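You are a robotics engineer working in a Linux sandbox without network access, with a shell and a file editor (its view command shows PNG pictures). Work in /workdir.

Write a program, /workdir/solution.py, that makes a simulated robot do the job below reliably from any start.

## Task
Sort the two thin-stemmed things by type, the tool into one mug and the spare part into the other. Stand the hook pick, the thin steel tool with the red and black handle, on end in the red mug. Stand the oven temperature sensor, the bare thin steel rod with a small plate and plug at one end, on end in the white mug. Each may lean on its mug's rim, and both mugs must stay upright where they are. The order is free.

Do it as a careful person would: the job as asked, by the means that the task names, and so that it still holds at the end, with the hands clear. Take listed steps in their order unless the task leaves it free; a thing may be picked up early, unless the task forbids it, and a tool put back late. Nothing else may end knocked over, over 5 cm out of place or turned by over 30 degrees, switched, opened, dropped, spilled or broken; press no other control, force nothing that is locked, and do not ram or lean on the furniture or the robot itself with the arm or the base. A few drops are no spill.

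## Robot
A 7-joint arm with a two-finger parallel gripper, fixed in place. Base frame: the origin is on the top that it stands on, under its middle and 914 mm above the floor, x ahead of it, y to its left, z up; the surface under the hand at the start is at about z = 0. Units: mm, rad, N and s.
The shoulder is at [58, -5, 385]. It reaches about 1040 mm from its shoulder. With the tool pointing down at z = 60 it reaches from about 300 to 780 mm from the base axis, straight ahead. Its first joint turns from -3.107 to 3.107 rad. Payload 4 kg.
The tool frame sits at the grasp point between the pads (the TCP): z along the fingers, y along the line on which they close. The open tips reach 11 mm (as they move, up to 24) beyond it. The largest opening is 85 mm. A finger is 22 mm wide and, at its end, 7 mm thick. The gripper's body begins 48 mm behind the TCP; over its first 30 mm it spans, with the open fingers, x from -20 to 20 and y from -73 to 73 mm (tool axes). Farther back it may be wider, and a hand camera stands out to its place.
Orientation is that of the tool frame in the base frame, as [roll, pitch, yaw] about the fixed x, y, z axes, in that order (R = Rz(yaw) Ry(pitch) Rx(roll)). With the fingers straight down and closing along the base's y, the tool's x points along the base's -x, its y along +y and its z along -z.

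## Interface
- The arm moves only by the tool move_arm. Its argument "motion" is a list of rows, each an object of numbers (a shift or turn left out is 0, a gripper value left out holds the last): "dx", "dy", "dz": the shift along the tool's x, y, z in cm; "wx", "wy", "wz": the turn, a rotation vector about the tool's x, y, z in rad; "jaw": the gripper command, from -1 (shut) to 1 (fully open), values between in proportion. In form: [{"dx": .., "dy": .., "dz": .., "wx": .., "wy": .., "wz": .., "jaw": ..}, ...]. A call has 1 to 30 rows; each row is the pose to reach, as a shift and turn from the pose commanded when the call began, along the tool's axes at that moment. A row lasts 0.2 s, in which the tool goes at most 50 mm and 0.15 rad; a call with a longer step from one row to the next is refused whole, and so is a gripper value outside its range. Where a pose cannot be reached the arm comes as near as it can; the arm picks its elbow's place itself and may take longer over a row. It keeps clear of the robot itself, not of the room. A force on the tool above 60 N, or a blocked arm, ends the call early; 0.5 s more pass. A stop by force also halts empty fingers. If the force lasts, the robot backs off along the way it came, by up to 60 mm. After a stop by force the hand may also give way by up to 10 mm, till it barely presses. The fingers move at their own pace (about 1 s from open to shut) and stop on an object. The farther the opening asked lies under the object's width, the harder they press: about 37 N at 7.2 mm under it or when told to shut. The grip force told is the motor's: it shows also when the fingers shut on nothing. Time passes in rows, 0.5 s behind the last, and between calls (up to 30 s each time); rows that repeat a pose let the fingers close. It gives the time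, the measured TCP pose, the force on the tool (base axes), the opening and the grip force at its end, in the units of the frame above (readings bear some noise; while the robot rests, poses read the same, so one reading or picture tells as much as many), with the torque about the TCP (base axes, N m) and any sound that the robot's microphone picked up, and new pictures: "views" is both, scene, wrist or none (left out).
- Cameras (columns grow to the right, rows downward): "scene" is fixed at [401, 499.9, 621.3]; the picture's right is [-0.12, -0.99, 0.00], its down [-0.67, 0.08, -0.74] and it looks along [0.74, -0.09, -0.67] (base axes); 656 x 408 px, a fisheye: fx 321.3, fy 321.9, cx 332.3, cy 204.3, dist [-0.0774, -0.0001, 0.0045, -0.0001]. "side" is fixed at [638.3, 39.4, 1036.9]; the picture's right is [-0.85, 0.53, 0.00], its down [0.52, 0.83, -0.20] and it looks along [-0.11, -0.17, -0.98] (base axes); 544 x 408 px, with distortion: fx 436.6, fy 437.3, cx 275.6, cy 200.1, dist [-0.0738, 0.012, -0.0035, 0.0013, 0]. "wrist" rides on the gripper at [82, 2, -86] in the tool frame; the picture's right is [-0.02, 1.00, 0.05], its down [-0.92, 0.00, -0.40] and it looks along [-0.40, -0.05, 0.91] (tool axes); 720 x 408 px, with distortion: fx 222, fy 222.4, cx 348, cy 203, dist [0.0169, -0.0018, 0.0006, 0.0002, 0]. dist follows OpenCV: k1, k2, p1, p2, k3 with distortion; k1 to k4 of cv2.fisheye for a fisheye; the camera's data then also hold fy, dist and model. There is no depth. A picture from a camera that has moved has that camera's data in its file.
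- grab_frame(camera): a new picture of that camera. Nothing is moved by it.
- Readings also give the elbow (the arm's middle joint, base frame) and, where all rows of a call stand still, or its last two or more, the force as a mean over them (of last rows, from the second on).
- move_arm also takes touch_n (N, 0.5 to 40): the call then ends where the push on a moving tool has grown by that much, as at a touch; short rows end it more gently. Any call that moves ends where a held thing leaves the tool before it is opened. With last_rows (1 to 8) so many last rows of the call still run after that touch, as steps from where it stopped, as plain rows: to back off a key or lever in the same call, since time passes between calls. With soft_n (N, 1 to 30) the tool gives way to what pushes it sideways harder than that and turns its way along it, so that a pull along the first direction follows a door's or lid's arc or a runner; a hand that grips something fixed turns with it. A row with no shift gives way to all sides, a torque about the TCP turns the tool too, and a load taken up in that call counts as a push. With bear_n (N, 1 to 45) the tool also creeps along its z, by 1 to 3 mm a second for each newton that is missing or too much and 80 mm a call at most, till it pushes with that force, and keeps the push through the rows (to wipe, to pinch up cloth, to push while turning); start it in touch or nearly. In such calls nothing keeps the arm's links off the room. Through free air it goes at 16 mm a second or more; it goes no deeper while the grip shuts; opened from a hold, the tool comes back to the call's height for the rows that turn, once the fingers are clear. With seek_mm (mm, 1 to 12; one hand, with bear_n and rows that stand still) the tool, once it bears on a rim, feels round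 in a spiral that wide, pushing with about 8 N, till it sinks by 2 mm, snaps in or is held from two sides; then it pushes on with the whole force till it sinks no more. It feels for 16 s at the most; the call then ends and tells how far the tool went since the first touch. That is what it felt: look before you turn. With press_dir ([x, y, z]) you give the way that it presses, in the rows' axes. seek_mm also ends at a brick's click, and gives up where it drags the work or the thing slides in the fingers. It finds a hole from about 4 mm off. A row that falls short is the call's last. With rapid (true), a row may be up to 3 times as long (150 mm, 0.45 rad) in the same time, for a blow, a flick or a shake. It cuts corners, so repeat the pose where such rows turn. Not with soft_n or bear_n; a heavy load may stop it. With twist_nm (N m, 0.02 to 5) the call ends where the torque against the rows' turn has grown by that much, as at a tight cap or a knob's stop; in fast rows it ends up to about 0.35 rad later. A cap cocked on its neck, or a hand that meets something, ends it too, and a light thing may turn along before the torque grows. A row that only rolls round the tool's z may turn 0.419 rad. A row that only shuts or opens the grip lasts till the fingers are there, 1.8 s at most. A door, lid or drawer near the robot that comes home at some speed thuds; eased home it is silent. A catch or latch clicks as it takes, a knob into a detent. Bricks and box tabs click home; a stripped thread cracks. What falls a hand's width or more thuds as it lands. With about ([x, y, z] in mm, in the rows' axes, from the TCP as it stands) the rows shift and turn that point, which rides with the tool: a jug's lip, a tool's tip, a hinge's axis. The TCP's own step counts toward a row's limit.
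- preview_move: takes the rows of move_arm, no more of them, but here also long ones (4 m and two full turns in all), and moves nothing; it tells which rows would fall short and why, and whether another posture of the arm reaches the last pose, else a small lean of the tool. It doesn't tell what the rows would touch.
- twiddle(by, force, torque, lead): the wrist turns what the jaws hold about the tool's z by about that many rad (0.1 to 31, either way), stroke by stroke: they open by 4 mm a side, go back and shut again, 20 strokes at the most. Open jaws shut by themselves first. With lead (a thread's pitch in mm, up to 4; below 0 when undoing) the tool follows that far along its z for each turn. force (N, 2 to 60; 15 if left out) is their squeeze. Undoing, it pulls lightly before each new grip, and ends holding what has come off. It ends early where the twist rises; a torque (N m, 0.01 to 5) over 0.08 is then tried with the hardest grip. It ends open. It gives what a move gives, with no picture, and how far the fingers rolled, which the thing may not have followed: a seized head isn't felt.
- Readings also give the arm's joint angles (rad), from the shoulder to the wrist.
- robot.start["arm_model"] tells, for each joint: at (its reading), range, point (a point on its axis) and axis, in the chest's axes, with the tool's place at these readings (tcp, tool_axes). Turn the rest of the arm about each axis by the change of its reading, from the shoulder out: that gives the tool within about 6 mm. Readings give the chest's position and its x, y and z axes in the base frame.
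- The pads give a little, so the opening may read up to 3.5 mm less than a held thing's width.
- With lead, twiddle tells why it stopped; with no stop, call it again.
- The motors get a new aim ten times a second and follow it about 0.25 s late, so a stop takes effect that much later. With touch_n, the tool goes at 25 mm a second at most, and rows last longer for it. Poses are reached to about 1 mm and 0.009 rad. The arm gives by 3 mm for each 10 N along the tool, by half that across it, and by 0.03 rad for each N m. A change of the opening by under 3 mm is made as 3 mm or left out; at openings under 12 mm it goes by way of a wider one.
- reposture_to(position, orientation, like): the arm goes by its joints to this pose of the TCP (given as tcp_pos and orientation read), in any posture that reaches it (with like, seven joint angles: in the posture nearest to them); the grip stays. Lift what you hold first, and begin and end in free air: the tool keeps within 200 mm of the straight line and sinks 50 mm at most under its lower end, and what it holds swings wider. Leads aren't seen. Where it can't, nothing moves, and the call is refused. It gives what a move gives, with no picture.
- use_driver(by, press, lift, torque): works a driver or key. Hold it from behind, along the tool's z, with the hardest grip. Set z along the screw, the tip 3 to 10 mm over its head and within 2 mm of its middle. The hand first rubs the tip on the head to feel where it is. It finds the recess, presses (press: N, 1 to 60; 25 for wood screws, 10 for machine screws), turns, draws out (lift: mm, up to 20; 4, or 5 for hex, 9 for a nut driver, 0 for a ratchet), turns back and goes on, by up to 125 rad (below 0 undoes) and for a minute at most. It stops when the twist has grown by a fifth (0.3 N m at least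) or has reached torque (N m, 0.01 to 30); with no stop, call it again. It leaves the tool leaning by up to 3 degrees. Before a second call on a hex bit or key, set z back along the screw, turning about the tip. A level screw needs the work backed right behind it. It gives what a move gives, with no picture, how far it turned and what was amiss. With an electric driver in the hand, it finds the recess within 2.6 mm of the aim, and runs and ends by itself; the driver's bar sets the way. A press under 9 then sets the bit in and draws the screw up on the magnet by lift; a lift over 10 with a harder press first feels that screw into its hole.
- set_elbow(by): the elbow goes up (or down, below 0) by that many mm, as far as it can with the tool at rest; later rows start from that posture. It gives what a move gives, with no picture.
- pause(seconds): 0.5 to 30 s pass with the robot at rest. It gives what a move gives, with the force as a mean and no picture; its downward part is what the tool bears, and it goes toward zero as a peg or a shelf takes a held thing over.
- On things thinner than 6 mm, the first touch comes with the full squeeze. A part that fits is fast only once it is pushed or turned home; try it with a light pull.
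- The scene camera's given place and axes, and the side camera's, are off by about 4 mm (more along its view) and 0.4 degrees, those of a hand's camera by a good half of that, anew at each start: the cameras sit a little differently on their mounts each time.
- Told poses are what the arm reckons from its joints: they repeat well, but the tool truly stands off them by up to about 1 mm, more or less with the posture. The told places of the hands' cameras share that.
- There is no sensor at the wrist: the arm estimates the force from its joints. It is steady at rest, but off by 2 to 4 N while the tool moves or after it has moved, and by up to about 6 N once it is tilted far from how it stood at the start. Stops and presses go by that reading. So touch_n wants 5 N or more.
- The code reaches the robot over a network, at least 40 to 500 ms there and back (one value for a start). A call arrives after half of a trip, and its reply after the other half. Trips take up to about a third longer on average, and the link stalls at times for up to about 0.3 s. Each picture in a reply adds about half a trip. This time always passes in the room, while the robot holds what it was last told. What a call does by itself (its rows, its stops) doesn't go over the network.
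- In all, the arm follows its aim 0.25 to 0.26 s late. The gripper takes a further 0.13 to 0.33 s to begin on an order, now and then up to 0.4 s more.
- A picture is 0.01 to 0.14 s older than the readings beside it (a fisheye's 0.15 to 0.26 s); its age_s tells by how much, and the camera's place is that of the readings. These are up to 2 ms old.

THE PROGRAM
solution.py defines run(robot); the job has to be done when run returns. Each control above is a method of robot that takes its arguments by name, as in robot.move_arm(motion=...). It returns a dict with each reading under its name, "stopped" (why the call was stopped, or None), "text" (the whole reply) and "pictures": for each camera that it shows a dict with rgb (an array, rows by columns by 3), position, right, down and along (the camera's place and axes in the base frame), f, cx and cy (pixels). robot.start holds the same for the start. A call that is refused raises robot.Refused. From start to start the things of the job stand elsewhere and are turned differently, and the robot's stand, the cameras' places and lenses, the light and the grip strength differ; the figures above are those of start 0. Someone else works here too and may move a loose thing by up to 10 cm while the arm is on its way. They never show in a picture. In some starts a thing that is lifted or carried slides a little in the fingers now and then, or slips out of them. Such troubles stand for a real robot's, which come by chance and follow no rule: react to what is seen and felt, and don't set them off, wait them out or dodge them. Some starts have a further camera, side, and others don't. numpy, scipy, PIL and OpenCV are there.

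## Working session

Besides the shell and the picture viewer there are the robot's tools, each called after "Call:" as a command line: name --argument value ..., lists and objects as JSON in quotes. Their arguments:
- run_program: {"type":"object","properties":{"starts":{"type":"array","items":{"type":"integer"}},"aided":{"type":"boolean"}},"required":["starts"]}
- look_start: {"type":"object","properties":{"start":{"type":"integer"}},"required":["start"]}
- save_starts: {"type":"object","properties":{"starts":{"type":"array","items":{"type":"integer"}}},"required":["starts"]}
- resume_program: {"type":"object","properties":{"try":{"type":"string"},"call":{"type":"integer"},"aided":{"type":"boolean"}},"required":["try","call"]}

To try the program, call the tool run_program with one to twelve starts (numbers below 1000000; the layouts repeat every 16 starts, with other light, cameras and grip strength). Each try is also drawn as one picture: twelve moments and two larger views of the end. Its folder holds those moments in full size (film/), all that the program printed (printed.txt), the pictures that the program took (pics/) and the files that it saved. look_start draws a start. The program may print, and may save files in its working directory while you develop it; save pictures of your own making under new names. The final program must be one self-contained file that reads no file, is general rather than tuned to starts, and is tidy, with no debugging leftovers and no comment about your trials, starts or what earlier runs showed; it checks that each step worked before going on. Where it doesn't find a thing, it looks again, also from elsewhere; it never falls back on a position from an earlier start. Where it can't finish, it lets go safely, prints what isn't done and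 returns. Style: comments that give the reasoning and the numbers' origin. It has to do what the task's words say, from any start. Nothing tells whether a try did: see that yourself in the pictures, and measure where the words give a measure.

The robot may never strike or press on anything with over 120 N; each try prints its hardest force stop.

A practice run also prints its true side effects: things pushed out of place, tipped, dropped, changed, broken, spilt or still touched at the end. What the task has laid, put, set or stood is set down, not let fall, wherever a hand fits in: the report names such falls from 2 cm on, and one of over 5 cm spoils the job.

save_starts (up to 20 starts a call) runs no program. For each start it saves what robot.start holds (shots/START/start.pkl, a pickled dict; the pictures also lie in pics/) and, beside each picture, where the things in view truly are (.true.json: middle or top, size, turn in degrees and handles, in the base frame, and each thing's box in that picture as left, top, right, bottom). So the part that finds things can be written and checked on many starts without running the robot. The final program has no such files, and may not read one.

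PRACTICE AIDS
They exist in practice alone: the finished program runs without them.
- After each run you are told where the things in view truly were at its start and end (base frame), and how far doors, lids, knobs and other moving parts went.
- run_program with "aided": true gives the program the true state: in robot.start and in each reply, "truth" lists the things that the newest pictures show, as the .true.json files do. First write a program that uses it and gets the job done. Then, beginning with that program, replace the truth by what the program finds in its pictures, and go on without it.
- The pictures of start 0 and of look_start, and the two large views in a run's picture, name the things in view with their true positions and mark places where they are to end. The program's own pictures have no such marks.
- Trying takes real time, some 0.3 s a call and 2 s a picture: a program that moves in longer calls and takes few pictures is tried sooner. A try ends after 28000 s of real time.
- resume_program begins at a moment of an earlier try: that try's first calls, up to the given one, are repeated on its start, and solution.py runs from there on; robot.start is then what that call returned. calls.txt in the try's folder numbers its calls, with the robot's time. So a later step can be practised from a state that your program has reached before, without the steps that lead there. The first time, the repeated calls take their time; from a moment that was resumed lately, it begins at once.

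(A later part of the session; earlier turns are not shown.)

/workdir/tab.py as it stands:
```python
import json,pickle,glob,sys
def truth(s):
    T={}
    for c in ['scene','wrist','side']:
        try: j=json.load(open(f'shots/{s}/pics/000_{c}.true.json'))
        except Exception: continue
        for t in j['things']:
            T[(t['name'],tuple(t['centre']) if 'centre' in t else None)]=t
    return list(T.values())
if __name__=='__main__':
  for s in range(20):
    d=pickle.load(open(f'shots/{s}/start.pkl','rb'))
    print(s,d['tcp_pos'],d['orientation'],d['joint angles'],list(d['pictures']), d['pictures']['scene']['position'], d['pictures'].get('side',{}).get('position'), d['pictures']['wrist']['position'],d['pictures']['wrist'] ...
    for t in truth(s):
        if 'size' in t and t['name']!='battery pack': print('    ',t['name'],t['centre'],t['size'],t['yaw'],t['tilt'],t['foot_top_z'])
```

View /workdir/v/wrist0.png

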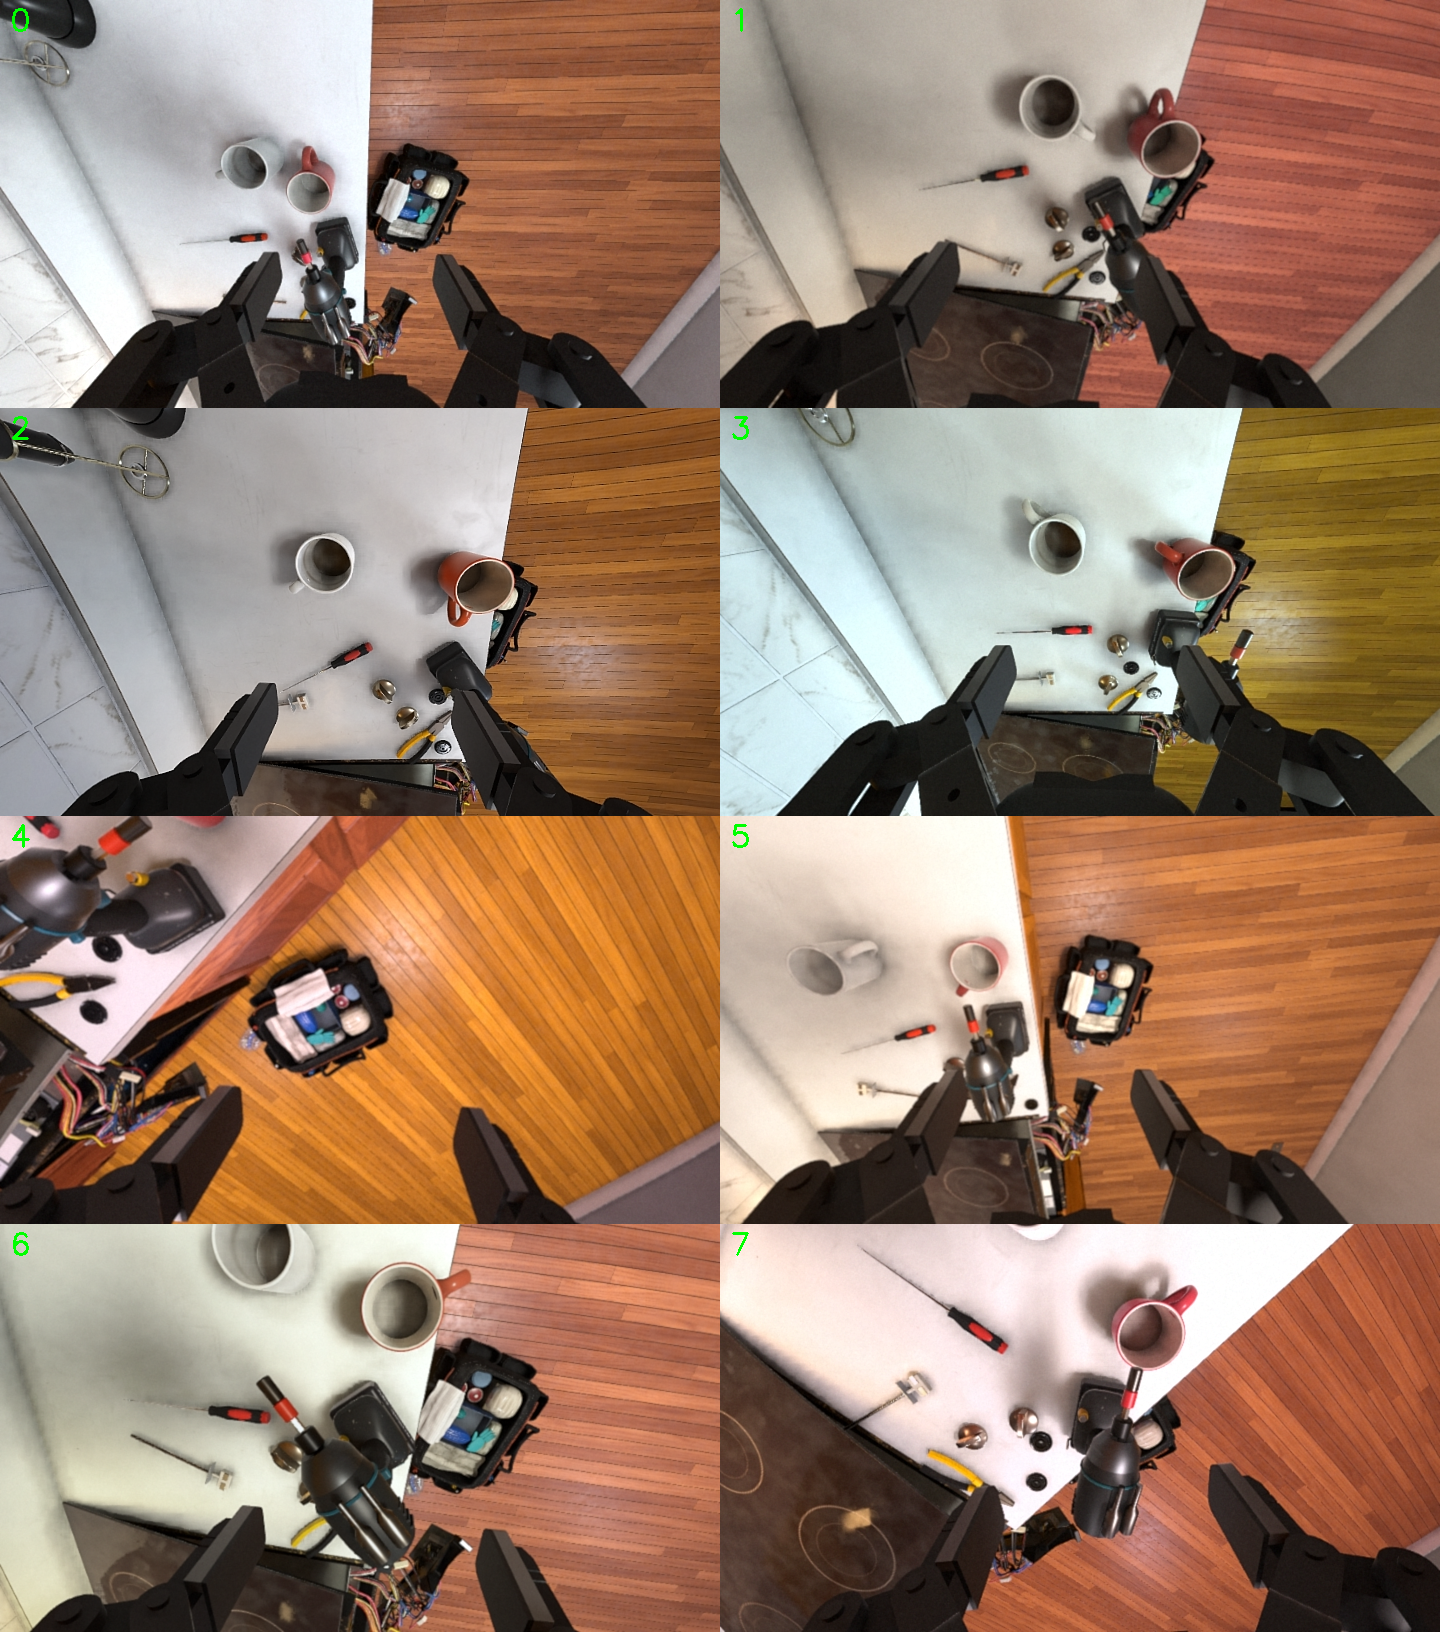

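View /workdir/v/side0.png

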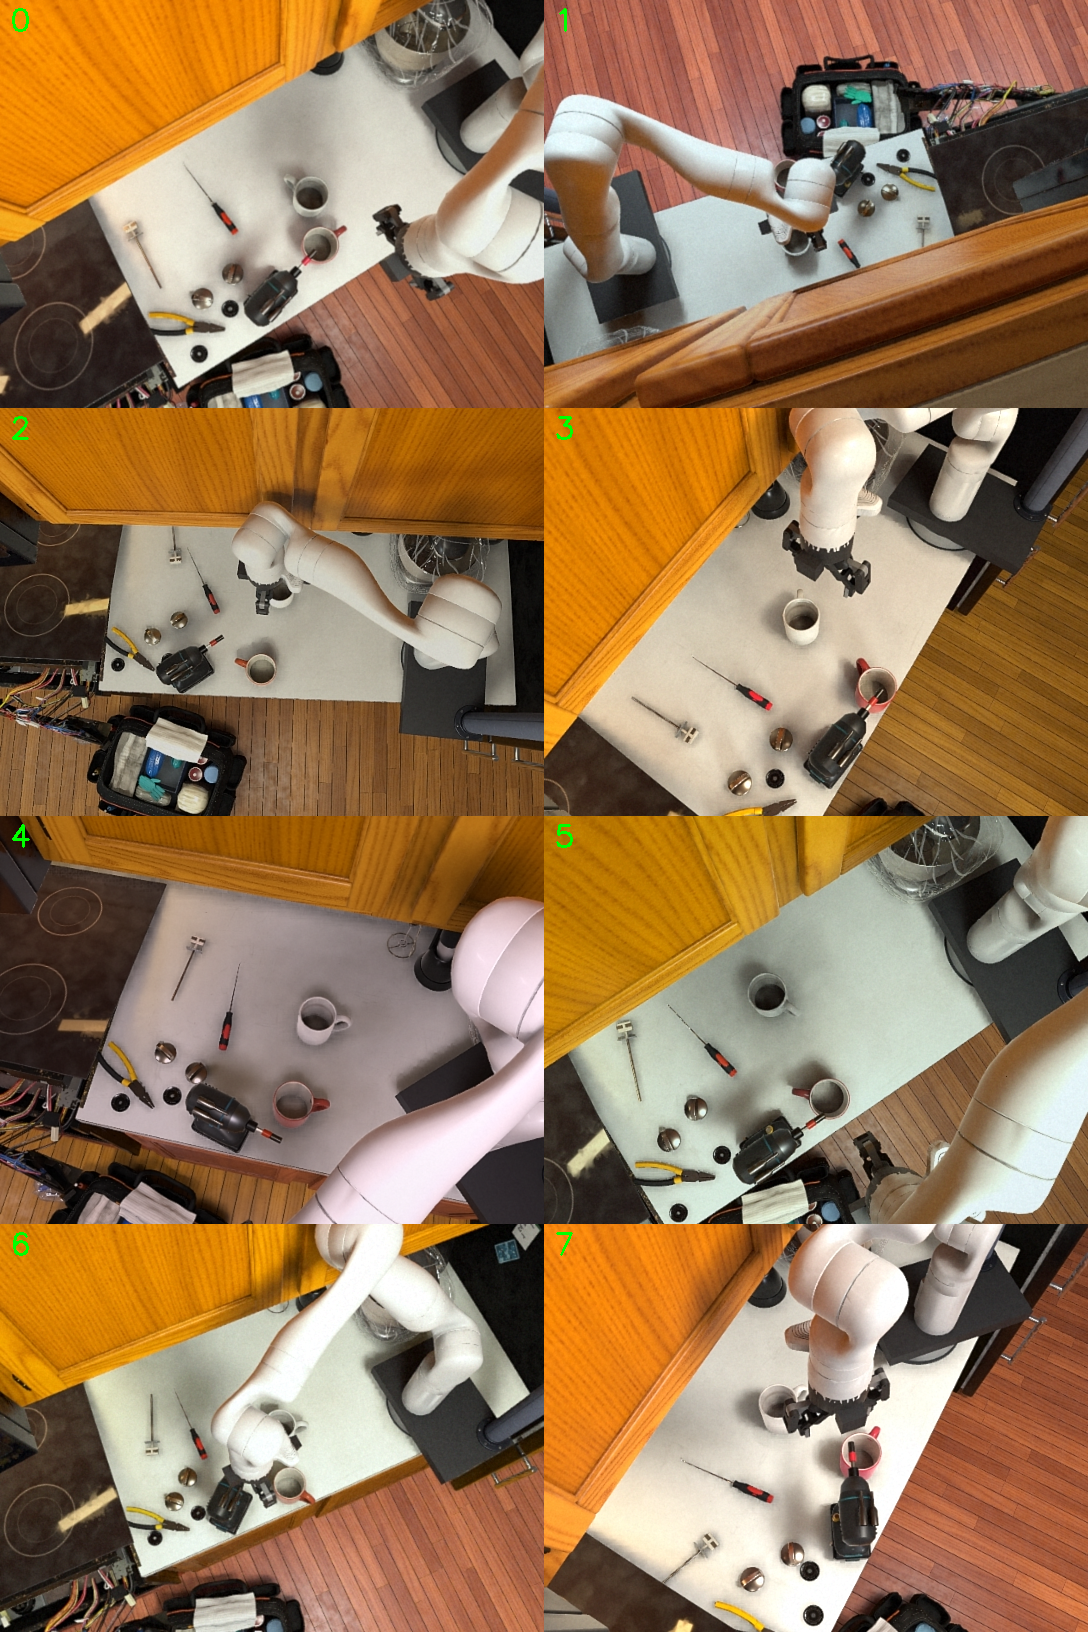

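View /workdir/v/scene0.png

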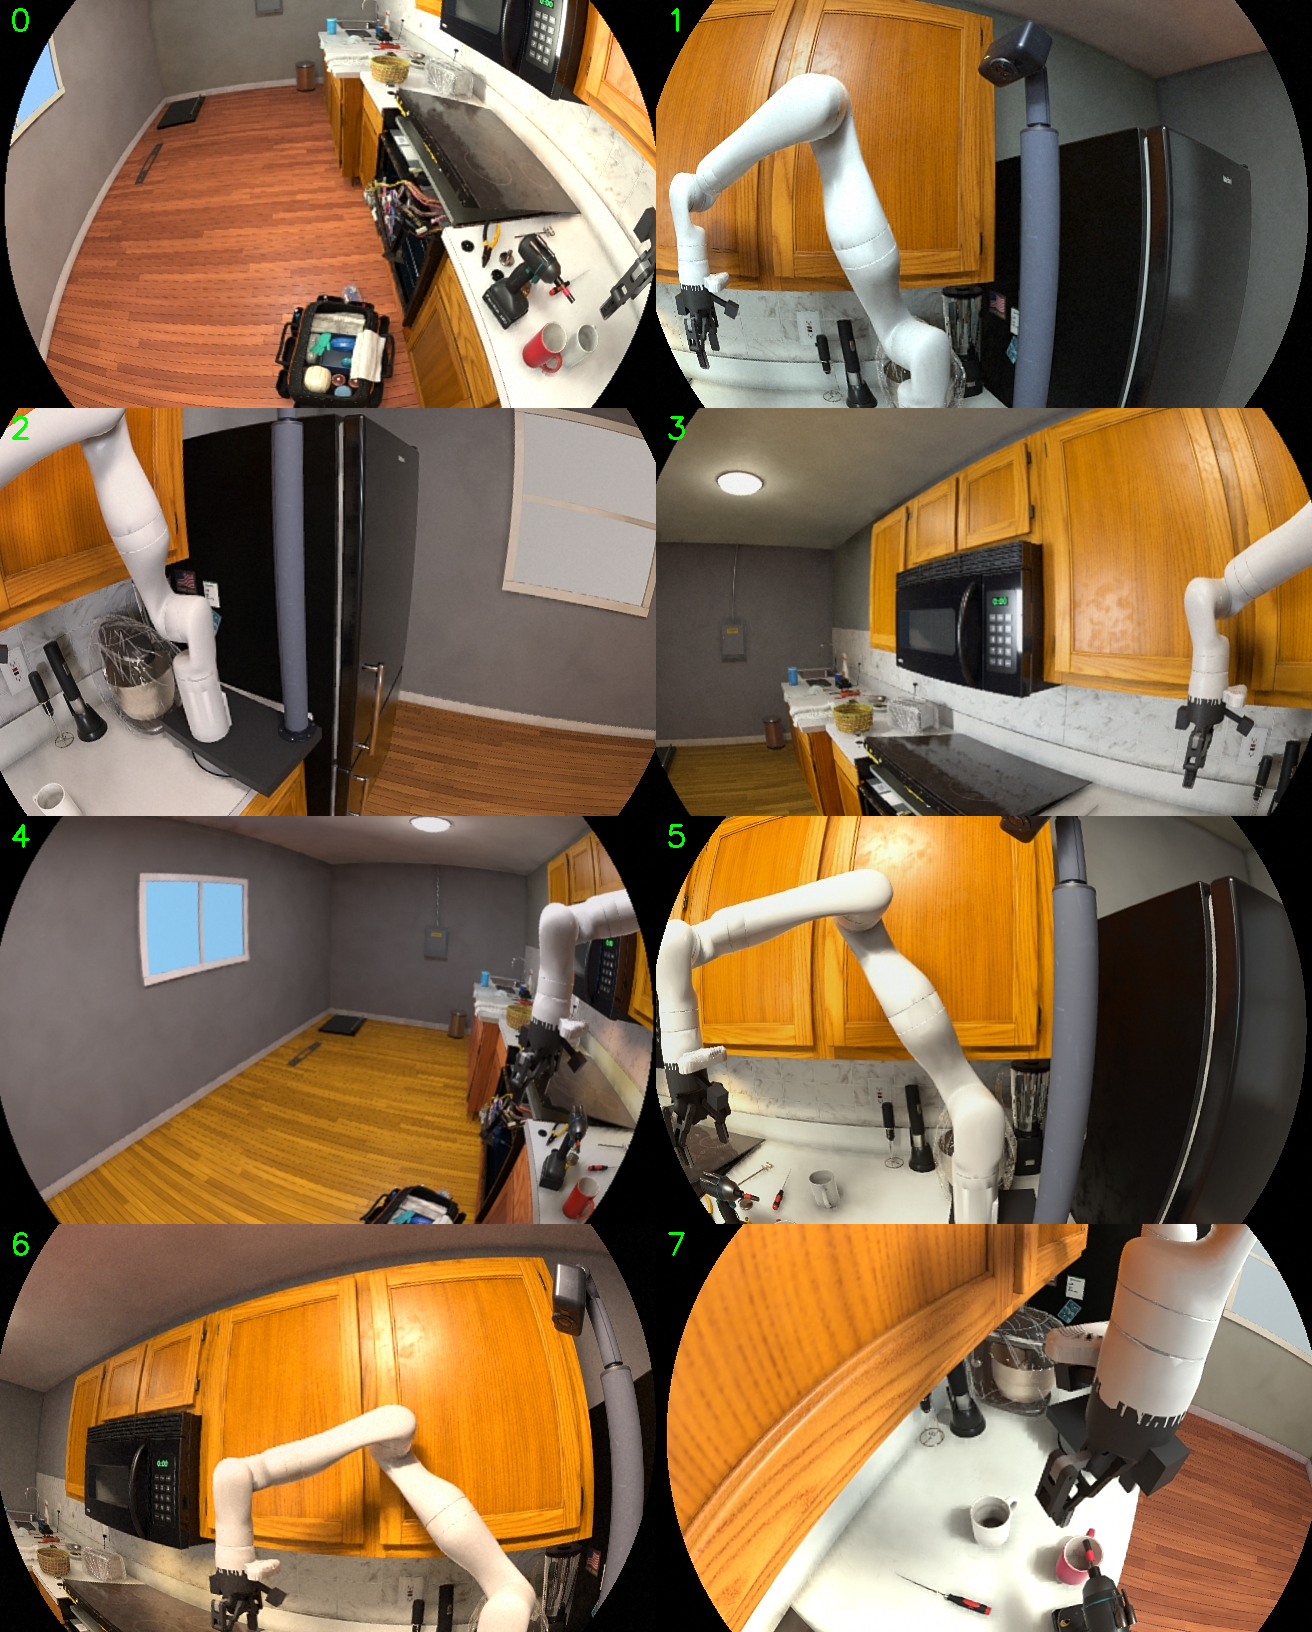

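View /workdir/v/side1.png

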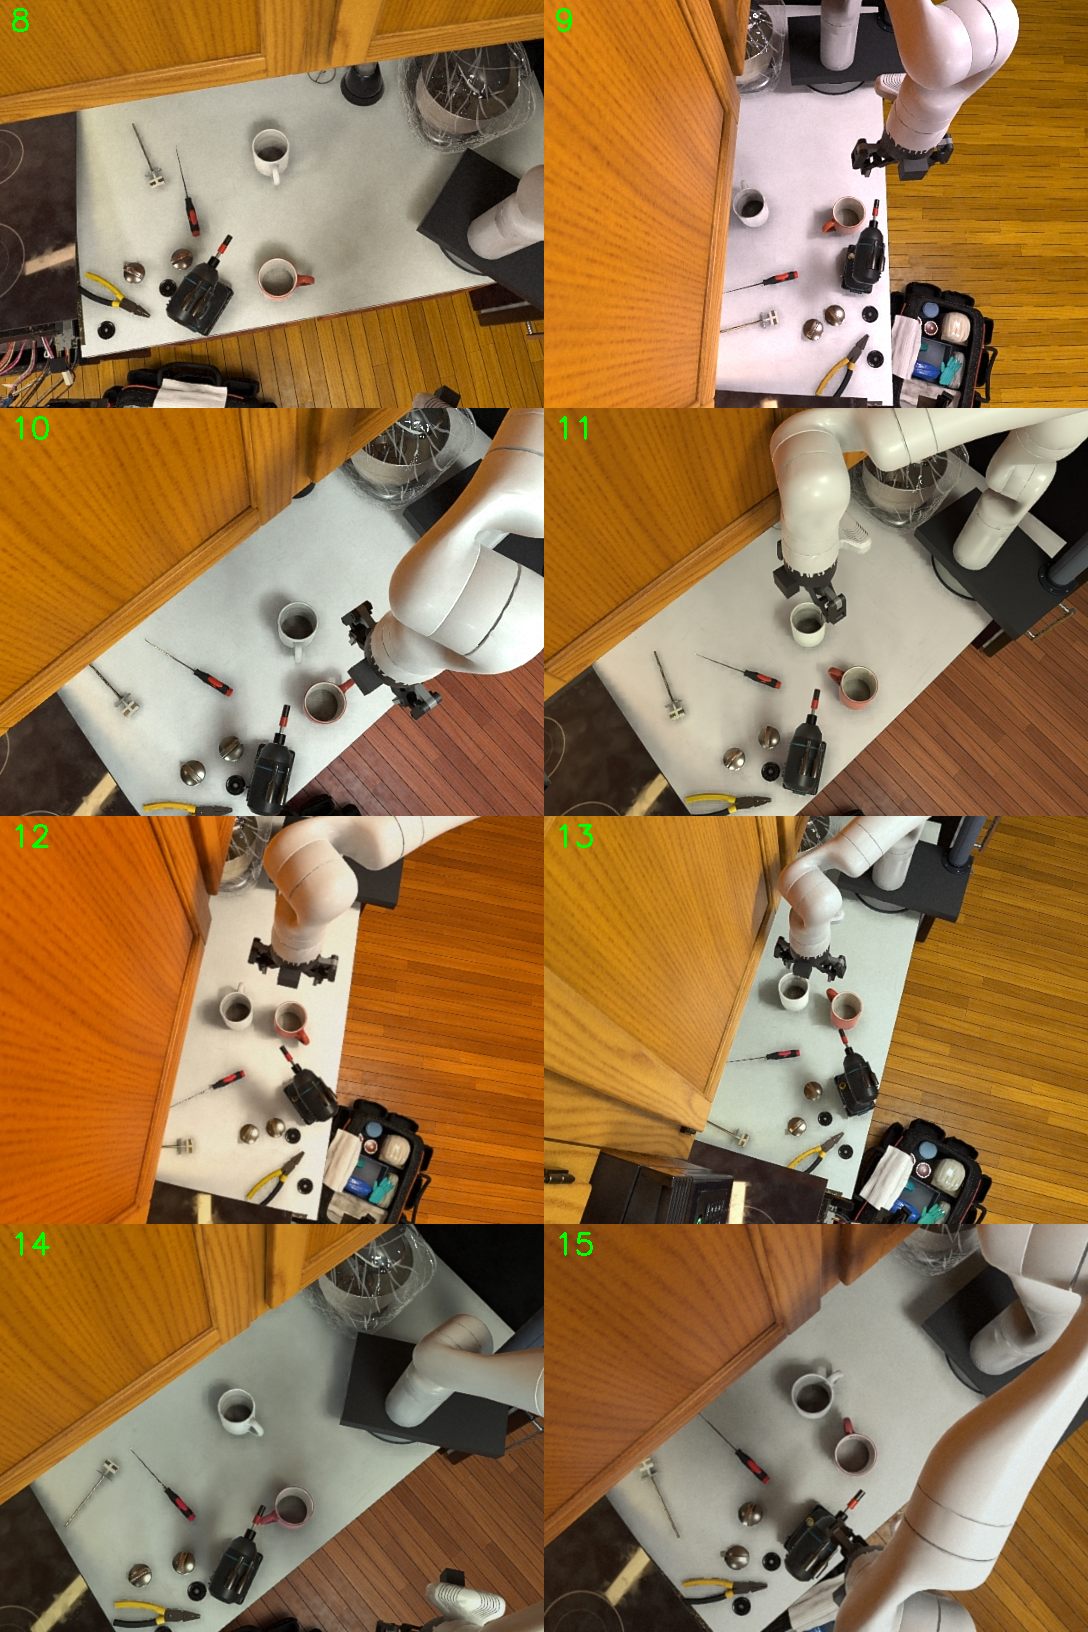

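```bash
cd /workdir; cat > camlib.py <<'E'
import numpy as np,cv2,pickle,json
def project(p,P):
    P=np.asarray(P,float); sh=P.shape[:-1]
    R=np.array([p['right'],p['down'],p['along']]); X=(P.reshape(-1,3)-p['position'])@R.T
    d=np.asarray(p['dist'])
    if p.get('model')=='fisheye':
        r=np.hypot(X[:,0],X[:,1]); th=np.arctan2(r,X[:,2])
        td=th*(1+d[0]*th**2+d[1]*th**4+d[2]*th**6+d[3]*th**8)
        x=X[:,0]/r*td;y=X[:,1]/r*td
    else:
        a=X[:,0]/X[:,2];b=X[:,1]/X[:,2];r2=a*a+b*b
        k=1+d[0]*r2+d[1]*r2**2+d[4]*r2**3
        x=a*k+2*d[2]*a*b+d[3]*(r2+2*a*a);y=b*k+d[2]*(r2+2*b*b)+2*d[3]*a*b
        bad=(X[:,2]<1)|(r2>5); x[bad]=-99;y[bad]=-99
    return np.stack([x*p['f']+p['cx'],y*p['fy']+p['cy']],-1).reshape(sh+(2,))
def ortho(p,z,x0,x1,y0,y1,res):
    xs=np.arange(x0,x1,res);ys=np.arange(y1,y0,-res)
    X,Y=np.meshgrid(xs,ys);uv=project(p,np.stack([X,Y,np.full_like(X,z,dtype=float)],-1)).astype(np.float32)
    return cv2.remap(p['rgb'],uv[...,0],uv[...,1],cv2.INTER_CUBIC)
def start(s): return pickle.load(open(f'shots/{s}/start.pkl','rb'))
def loadpic(path):
    p=json.load(open(path[:-4]+'.json'))
    for k in ['position','right','down','along','dist']: p[k]=np.array(p[k])
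    p['rgb']=cv2.imread(path)[...,::-1].copy(); return p
E
python3 - <<'E'
import sys; sys.path.insert(0,'/workdir')
from camlib import *
ims=[]
for s in [1,3,6,5]:
    d=start(s);p=d['pictures']['scene'];t=np.array(d['tcp_pos'])
    xs=np.arange(-150,150,.8);zs=np.arange(400,-40,-.8);X,Z=np.meshgrid(xs,zs)
    uv=project(p,np.stack([t[0]-X,t[1]+0*X,t[2]+Z],-1)).astype(np.float32)
    im=cv2.remap(p['rgb'],uv[...,0],uv[...,1],cv2.INTER_CUBIC)
    im=(255*(im/255.)**.6).astype(np.uint8)
    for x in range(-150,150,50): cv2.line(im,(int((x+150)/.8),0),(int((x+150)/.8),999),(0,255,0),1)
    for z in range(0,400,50): cv2.line(im,(0,int((400-z)/.8)),(999,int((400-z)/.8)),(0,255,0),1)
    ims.append(im)
cv2.imwrite('v/a.png',np.hstack(ims)[...,::-1])
E
```

```text
(no output)
```

View /workdir/v/a.png

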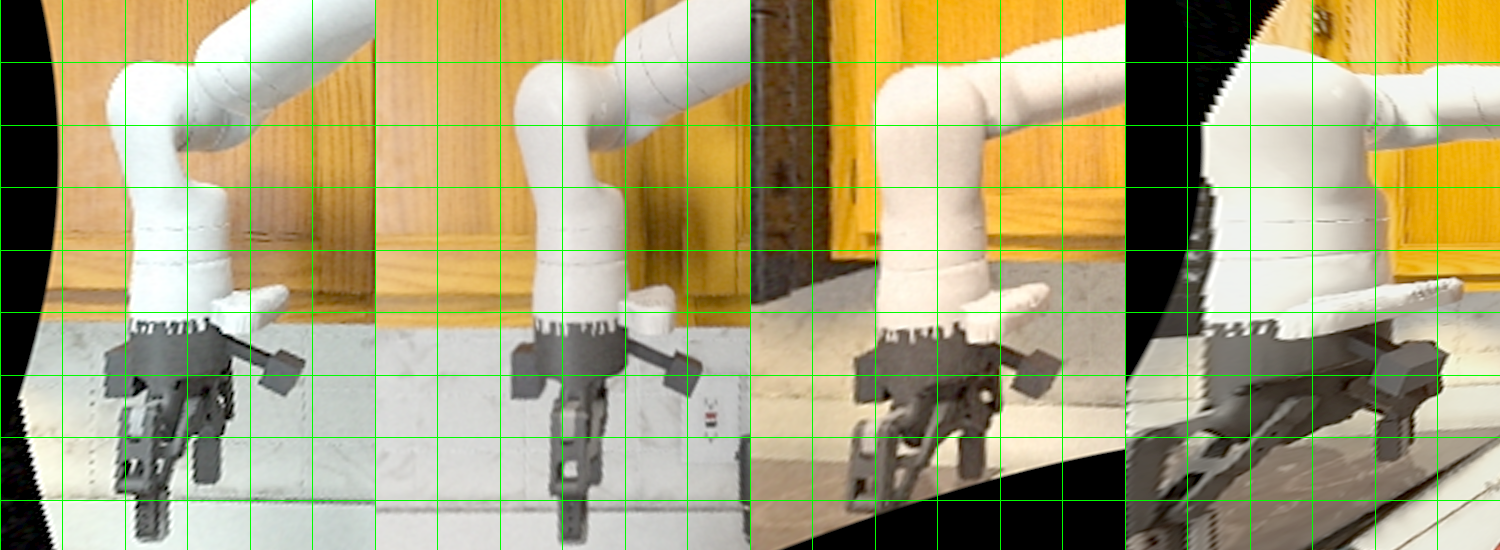

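```bash
cd /workdir; python3 - <<'E'
import sys; sys.path.insert(0,'/workdir')
from camlib import *
ims=[]
def grid(im,x0,y1,res):
    for x in range(-200,1300,100):
        cv2.line(im,(int((x-x0)/res),0),(int((x-x0)/res),999),(0,255,0) if x%500 else (0,0,255),1)
    for y in range(-1000,500,100): cv2.line(im,(0,int((y1-y)/res)),(1999,int((y1-y)/res)),(0,255,0) if y%500 else (0,0,255),1)
    return im
for s,c in [(0,'wrist'),(0,'side'),(2,'wrist'),(2,'side')]:
    d=start(s);p=d['pictures'][c]
    ims.append(grid(ortho(p,0,-200,1200,-700,300,2),-200,300,2))
cv2.imwrite('v/a.png',np.vstack([np.hstack(ims[:2]),np.hstack(ims[2:])])[...,::-1])
E
```

```text
(no output)
```

View /workdir/v/a.png

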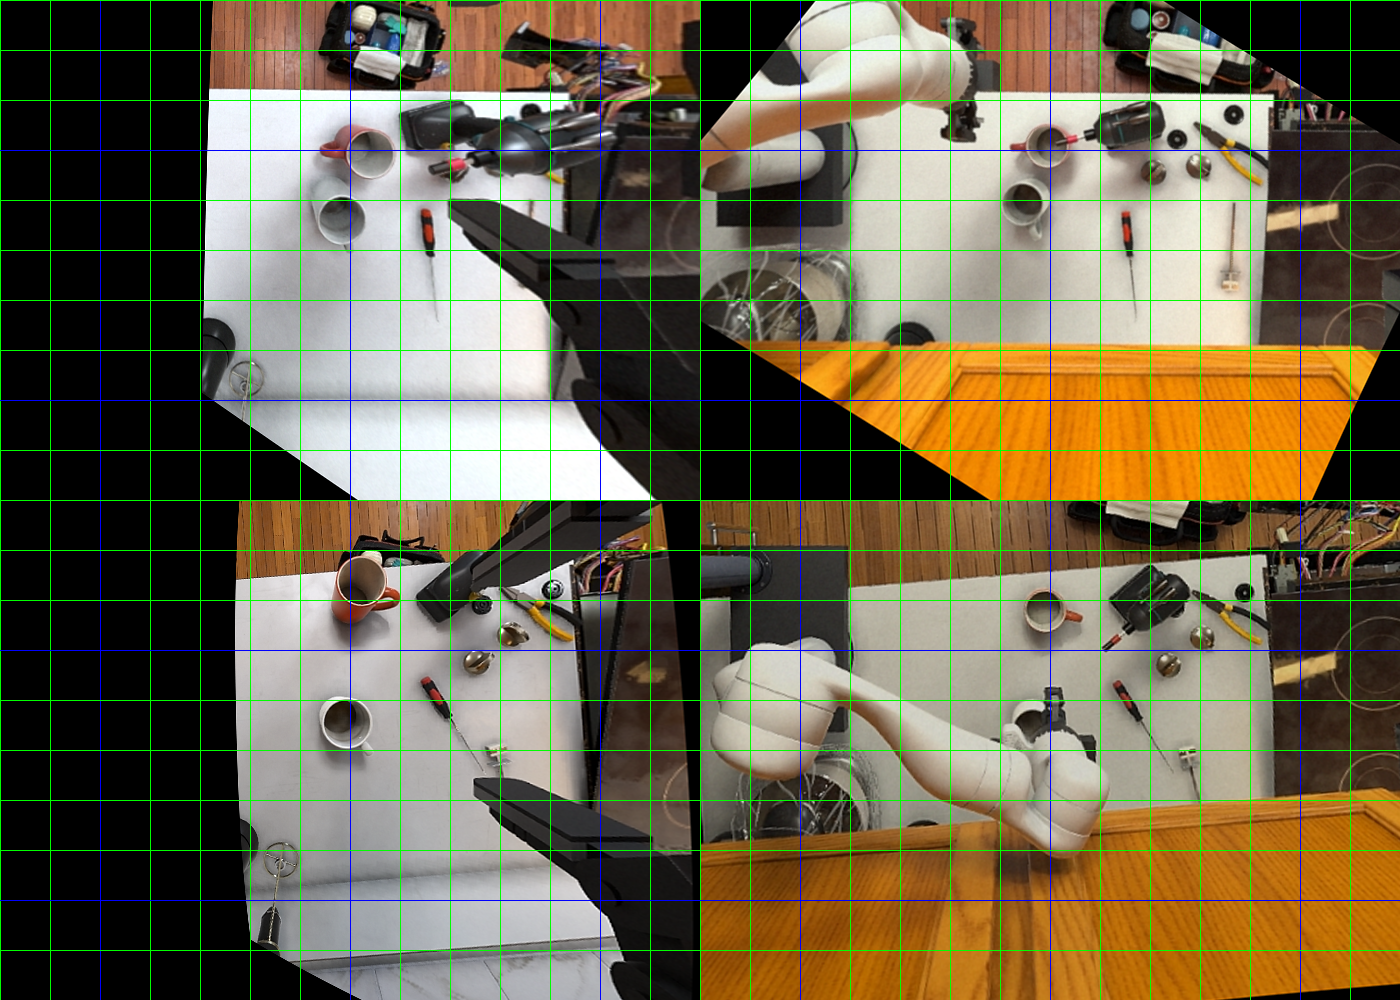

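```bash
cd /workdir; cat > edge0.py <<'E'
import sys; sys.path.insert(0,'/workdir')
from camlib import *
from tab import truth
def edge(s):
    d=start(s);T=truth(s)
    z=[t for t in T if t['name']=='mug'][0]['foot_top_z'][0]
    pts=[]
    for c in ['wrist']:
        p=d['pictures'][c]
        im=ortho(p,z,-200,1200,-900,400,2)
        hsv=cv2.cvtColor(cv2.GaussianBlur(im,(0,0),1),cv2.COLOR_RGB2HSV)
        white=((hsv[...,1]<70)&(hsv[...,2]>120)).astype(np.uint8);wood=((hsv[...,1]>100)&(hsv[...,2]>50)).astype(np.uint8)
        white=cv2.morphologyEx(white,cv2.MORPH_OPEN,np.ones((5,5)))
        b=(cv2.dilate(white,np.ones((3,3)))>white)&(cv2.dilate(wood,np.ones((7,7)))>0)
        r,cc=np.nonzero(b);pts.append(np.c_[-200+2*cc,400-2*r])
    pts=np.vstack(pts).astype(float)
    best=None
    for a in np.radians(np.arange(-70,30,.2)):
        n=np.array([-np.sin(a),np.cos(a)]);v=pts@n
        h,e=np.histogram(v,np.arange(-100,300,2));h=np.convolve(h,[1,1,1],'same');k=h.argmax()
        if best is None or h[k]>best[0]: best=(h[k],a,e[k]+1)
    return best[1],best[2],z,best[0]
if __name__=='__main__':
  E={}
  for s in range(20):
    a,o,z,n=edge(s);E[s]=(a,o,z)
    u=np.array([np.cos(a),np.sin(a)]);v=np.array([-np.sin(a),np.cos(a)])
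    print(s,round(np.degrees(a),1),o,z,n,' | '.join(f"{t['name'][:4]} {np.dot(t['centre'][:2],u):.0f} {np.dot(t['centre'][:2],v)-o:.0f} {(t['yaw']-np.degrees(a)+180)%360-180:.0f}" for t in truth(s) if t['name'] in('hook pick','mug','oven temperature sensor','impact driver')))
  pickle.dump(E,open('edges.pkl','wb'))
  ims=[]
  for s in [1,3,5,6]:
    a,o,z=E[s];u=np.array([np.cos(a),np.sin(a),0]);v=np.array([-np.sin(a),np.cos(a),0])
    p=start(s)['pictures']['scene']
    U,Z=np.meshgrid(np.arange(1200,-200,-2.),np.arange(700,100,-2.))
    uv=project(p,U[...,None]*u+(o-315)*v+(Z+z)[...,None]*np.array([0,0,1])).astype(np.float32)
    im=cv2.remap(p['rgb'],uv[...,0],uv[...,1],cv2.INTER_CUBIC)
    for zz in [400,450,500]: cv2.line(im,(0,(700-zz)//2),(999,(700-zz)//2),(0,255,0),1)
    ims.append(im)
  cv2.imwrite('v/a.png',np.vstack([np.hstack(ims[:2]),np.hstack(ims[2:])])[...,::-1])
E
python3 edge0.py
```

```text
0 -0.8 129 0.0 305 hook 663 -347 -83 | mug 489 -108 -176 | oven 864 -304 -92 | mug 467 -229 -71 | impa 653 -68 -165
1 -0.8 109 -3.0 91 hook 594 -338 -74 | mug 469 -35 -166 | oven 772 -324 69 | mug 459 -181 60 | impa 624 -69 -145
2 4.4 123 -1.0 142 hook 684 -323 -62 | mug 516 -72 -18 | oven 776 -453 100 | mug 470 -301 -55 | impa 690 -61 -143
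3 -0.4 125 -2.0 115 hook 680 -317 -88 | mug 520 -54 -120 | oven 828 -390 94 | mug 473 -267 -143 | impa 682 -38 174
4 -42.4 167 -1.0 300 hook 555 -336 -88 | mug 359 -129 -168 | oven 681 -405 -98 | mug 343 -319 -172 | impa 505 -60 165
5 6.2 147 -4.0 332 hook 663 -331 -79 | mug 517 -86 -45 | oven 815 -370 -110 | mug 482 -300 115 | impa 651 -60 -179
6 -3.6 119 -1.0 73 hook 622 -332 -89 | mug 445 -39 122 | oven 716 -372 71 | mug 396 -195 163 | impa 607 -70 -139
7 -49.6 153 -7.0 321 hook 551 -339 -84 | mug 367 -109 177 | oven 748 -320 162 | mug 355 -301 158 | impa 517 -61 -147
8 -45.4 143 -5.0 357 hook 647 -344 -85 | mug 462 -97 168 | oven 730 -449 105 | mug 443 -363 90 | impa 634 -84 -132
9 -5.2 147 -4.0 222 hook 668 -340 -74 | mug 507 -126 -59 | oven 768 -363 106 | mug 464 -360 -161 | impa 620 -79 170
10 6.0 145 -1.0 136 hook 658 -343 -72 | mug 481 -99 177 | oven 808 -425 95 | mug 446 -238 49 | impa 662 -65 -144
11 5.4 137 -6.0 92 hook 641 -326 -62 | mug 479 -118 -75 | oven 785 -411 74 | mug 436 -284 -179 | impa 662 -63 -143
12 3.0 133 -1.0 185 hook 692 -331 -54 | mug 494 -138 46 | oven 849 -416 103 | mug 465 -286 180 | impa 663 -77 -136
13 3.4 115 -10.0 116 hook 630 -329 -66 | mug 445 -152 -125 | oven 832 -378 80 | mug 423 -283 180 | impa 649 -63 -144
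14 -39.4 165 -3.0 305 hook 556 -339 -85 | mug 383 -116 -14 | oven 697 -414 -163 | mug 327 -334 99 | impa 532 -84 -153
15 -0.4 119 -3.0 231 hook 560 -327 -86 | mug 379 -159 -119 | oven 742 -334 -106 | mug 355 -283 -180 | impa 547 -74 -172
16 0.2 115 0.0 151 hook 659 -344 -84 | mug 489 -103 -177 | oven 860 -305 -93 | mug 466 -224 -72 | impa 654 -65 -166
17 -20.4 211 -3.0 85 hook 636 -226 -55 | mug 417 17 -147 | oven 799 -154 88 | mug 456 -124 79 | impa 574 36 -126
18 4.8 123 -1.0 297 hook 682 -328 -63 | mug 517 -76 -19 | oven 774 -458 99 | mug 469 -304 -56 | impa 690 -66 -144
19 1.0 117 -2.0 122 hook 675 -326 -89 | mug 521 -59 -121 | oven 821 -402 93 | mug 469 -270 -144 | impa 684 -47 173
```

View /workdir/v/a.png

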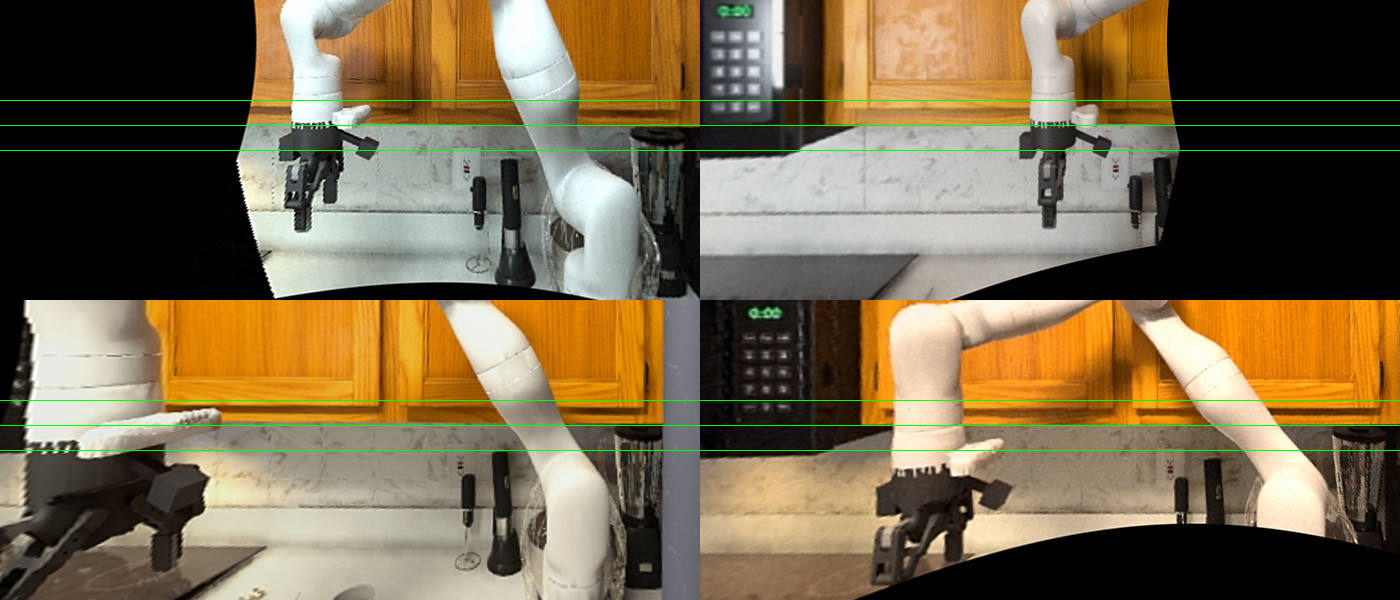

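```bash
cd /workdir; mkdir -p parts; cat > parts/kin0.py <<'E'
import numpy as np, cv2, time
from scipy.spatial.transform import Rotation as Rot

def unit(v):
    v=np.asarray(v,float); return v/np.linalg.norm(v,axis=-1,keepdims=True)
def spin(axis,ang):
    x,y,z=axis; K=np.array([[0,-z,y],[z,0,-x],[-y,x,0.]])
    ang=np.asarray(ang,float)[...,None,None]
    return np.eye(3)+np.sin(ang)*K+(1-np.cos(ang))*(K@K)
class Arm:
    def __init__(s,start):
        m=start['arm_model'];o=np.array(start['chest position'])
        s.at=np.array(m['at']);s.lo,s.hi=np.array(m['range']).T
        s.point=np.array(m['point'])+o;s.axis=unit(m['axis']);s.tcp=np.array(m['tcp'])+o;s.R=np.array(m['tool_axes']).T
    def fk(s,q):
        q=np.atleast_2d(q);n=len(q);R=np.tile(np.eye(3),(n,1,1));t=np.zeros((n,3));P=[];A=[]
        for j in range(7):
            p=R@s.point[j]+t;P.append(p);A.append(R@s.axis[j])
            R=R@spin(s.axis[j],q[:,j]-s.at[j]);t=p-R@s.point[j]
        return R@s.tcp+t,R@s.R,np.stack(P,1),np.stack(A,1)
    def refine(s,q,p,R,n=30):
        q=np.atleast_2d(q).copy()
        for i in range(n):
            t,Rt,P,A=s.fk(q)
            e=np.c_[(p-t)/300,Rot.from_matrix(R@Rt.transpose(0,2,1)).as_rotvec()]
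            J=np.concatenate([np.cross(A,t[:,None]-P)/300,A],2)
            dq=(J@np.linalg.solve(J.transpose(0,2,1)@J+1e-4*np.eye(6),e[...,None]))[...,0]
            q+=dq/np.maximum(1,np.abs(dq).max(1,keepdims=True)/.2)
        return q
def pose(r): return np.array(r['tcp_pos']),Rot.from_euler('xyz',r['orientation']).as_matrix()
def rows(p0,R0,p,R,jaw=None,step=40,turn=.12):
    d=R0.T@(p-p0);w=Rot.from_matrix(R0.T@R).as_rotvec()
    n=int(max(1,np.ceil(np.linalg.norm(d)/step),np.ceil(np.linalg.norm(w)/turn)));out=[]
    for i in range(1,n+1):
        r=dict(zip(['dx','dy','dz','wx','wy','wz'],map(float,np.r_[d/10,w]*i/n)))
        if jaw is not None:r['jaw']=jaw
        out.append(r)
    return out
E
cat parts/kin0.py > solution.py; cat >> solution.py <<'E'
def run(robot):
    np.set_printoptions(precision=3,suppress=True,linewidth=200)
    arm=Arm(robot.start);r=robot.start
    DOWN=np.diag([-1.,1,-1])
    def show(tag,r):
        q=np.array(r['joint angles']);print(tag,r['time_s'],r['tcp_pos'],q,r['elbow'],'fkerr',arm.fk(q)[0][0]-r['tcp_pos'],r['ft_force'],r['width'],r['stopped'])
    def mv(p,R,**k):
        nonlocal r
        jaw=k.pop('jaw',None)
        r=robot.move_arm(motion=rows(*pose(r),np.array(p,float),R,jaw),**k);show('mv',r)
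    print(arm.fk(np.zeros(7)))
    show('start',r)
    mv([450,100,364],DOWN);print(r['text'])
    mv([450,100,363],DOWN)
    mv([450,0,340],DOWN,views='wrist');print(list(r['pictures']))
    mv([450,100,363],DOWN)
    def rp(q):
        nonlocal r
        p,R=arm.fk(q)[:2]
        try:
            r=robot.reposture_to(position=p[0].tolist(),orientation=Rot.from_matrix(R[0]).as_euler('xyz').tolist(),like=list(map(float,q)));print('want',np.array(q),p);show('rp',r);print(r['text'][:150].replace('\n','|'))
        except robot.Refused as e: print('refused',e)
    rp([0.3,0.3,0,1.6,0,1.2,2.0])
    mv(np.array(r['tcp_pos'])+[0,0,1],pose(r)[1])
    mv(np.array(r['tcp_pos'])+[100,0,0],pose(r)[1])
    rp([0.3,0.3,0,1.6,0,1.2,-2.0])
    rp([1.0,0.8,1.5,1.6,-.8,1.4,0])
    mv(np.array(r['tcp_pos'])+[0,0,1],pose(r)[1])
    mv(np.array(r['tcp_pos'])+[0,0,100],pose(r)[1])
    mv(np.array(r['tcp_pos'])+[0,0,-100],pose(r)[1])
    R=spin([0,0,1],np.pi)@DOWN
    mv([450,-80,330],R,views='wrist')
    R2=spin([1,0,0],-.45)@spin([0,1,0],-.5)@R
    mv([560,-190,290],R2,views='wrist')
    mv([660,-220,150],R2,views='wrist')
    mv([660,-220,70],R2,views='wrist')
    mv([840,-220,110],R2,views='wrist')
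    mv([850,-240,50],R2,views='wrist',jaw=0)
    for j in [0,-.5,-.7,-1]:
        r=robot.move_arm(motion=[{'jaw':j}],views='wrist');show('jaw%s'%j,r)
    print(robot.preview_move(motion=[{'dx':30}])['text'])
    t=time.process_time();a=np.random.rand(20000,7);arm.fk(a);print('cpu',time.process_time()-t)
E
```

```text
(no output)
```

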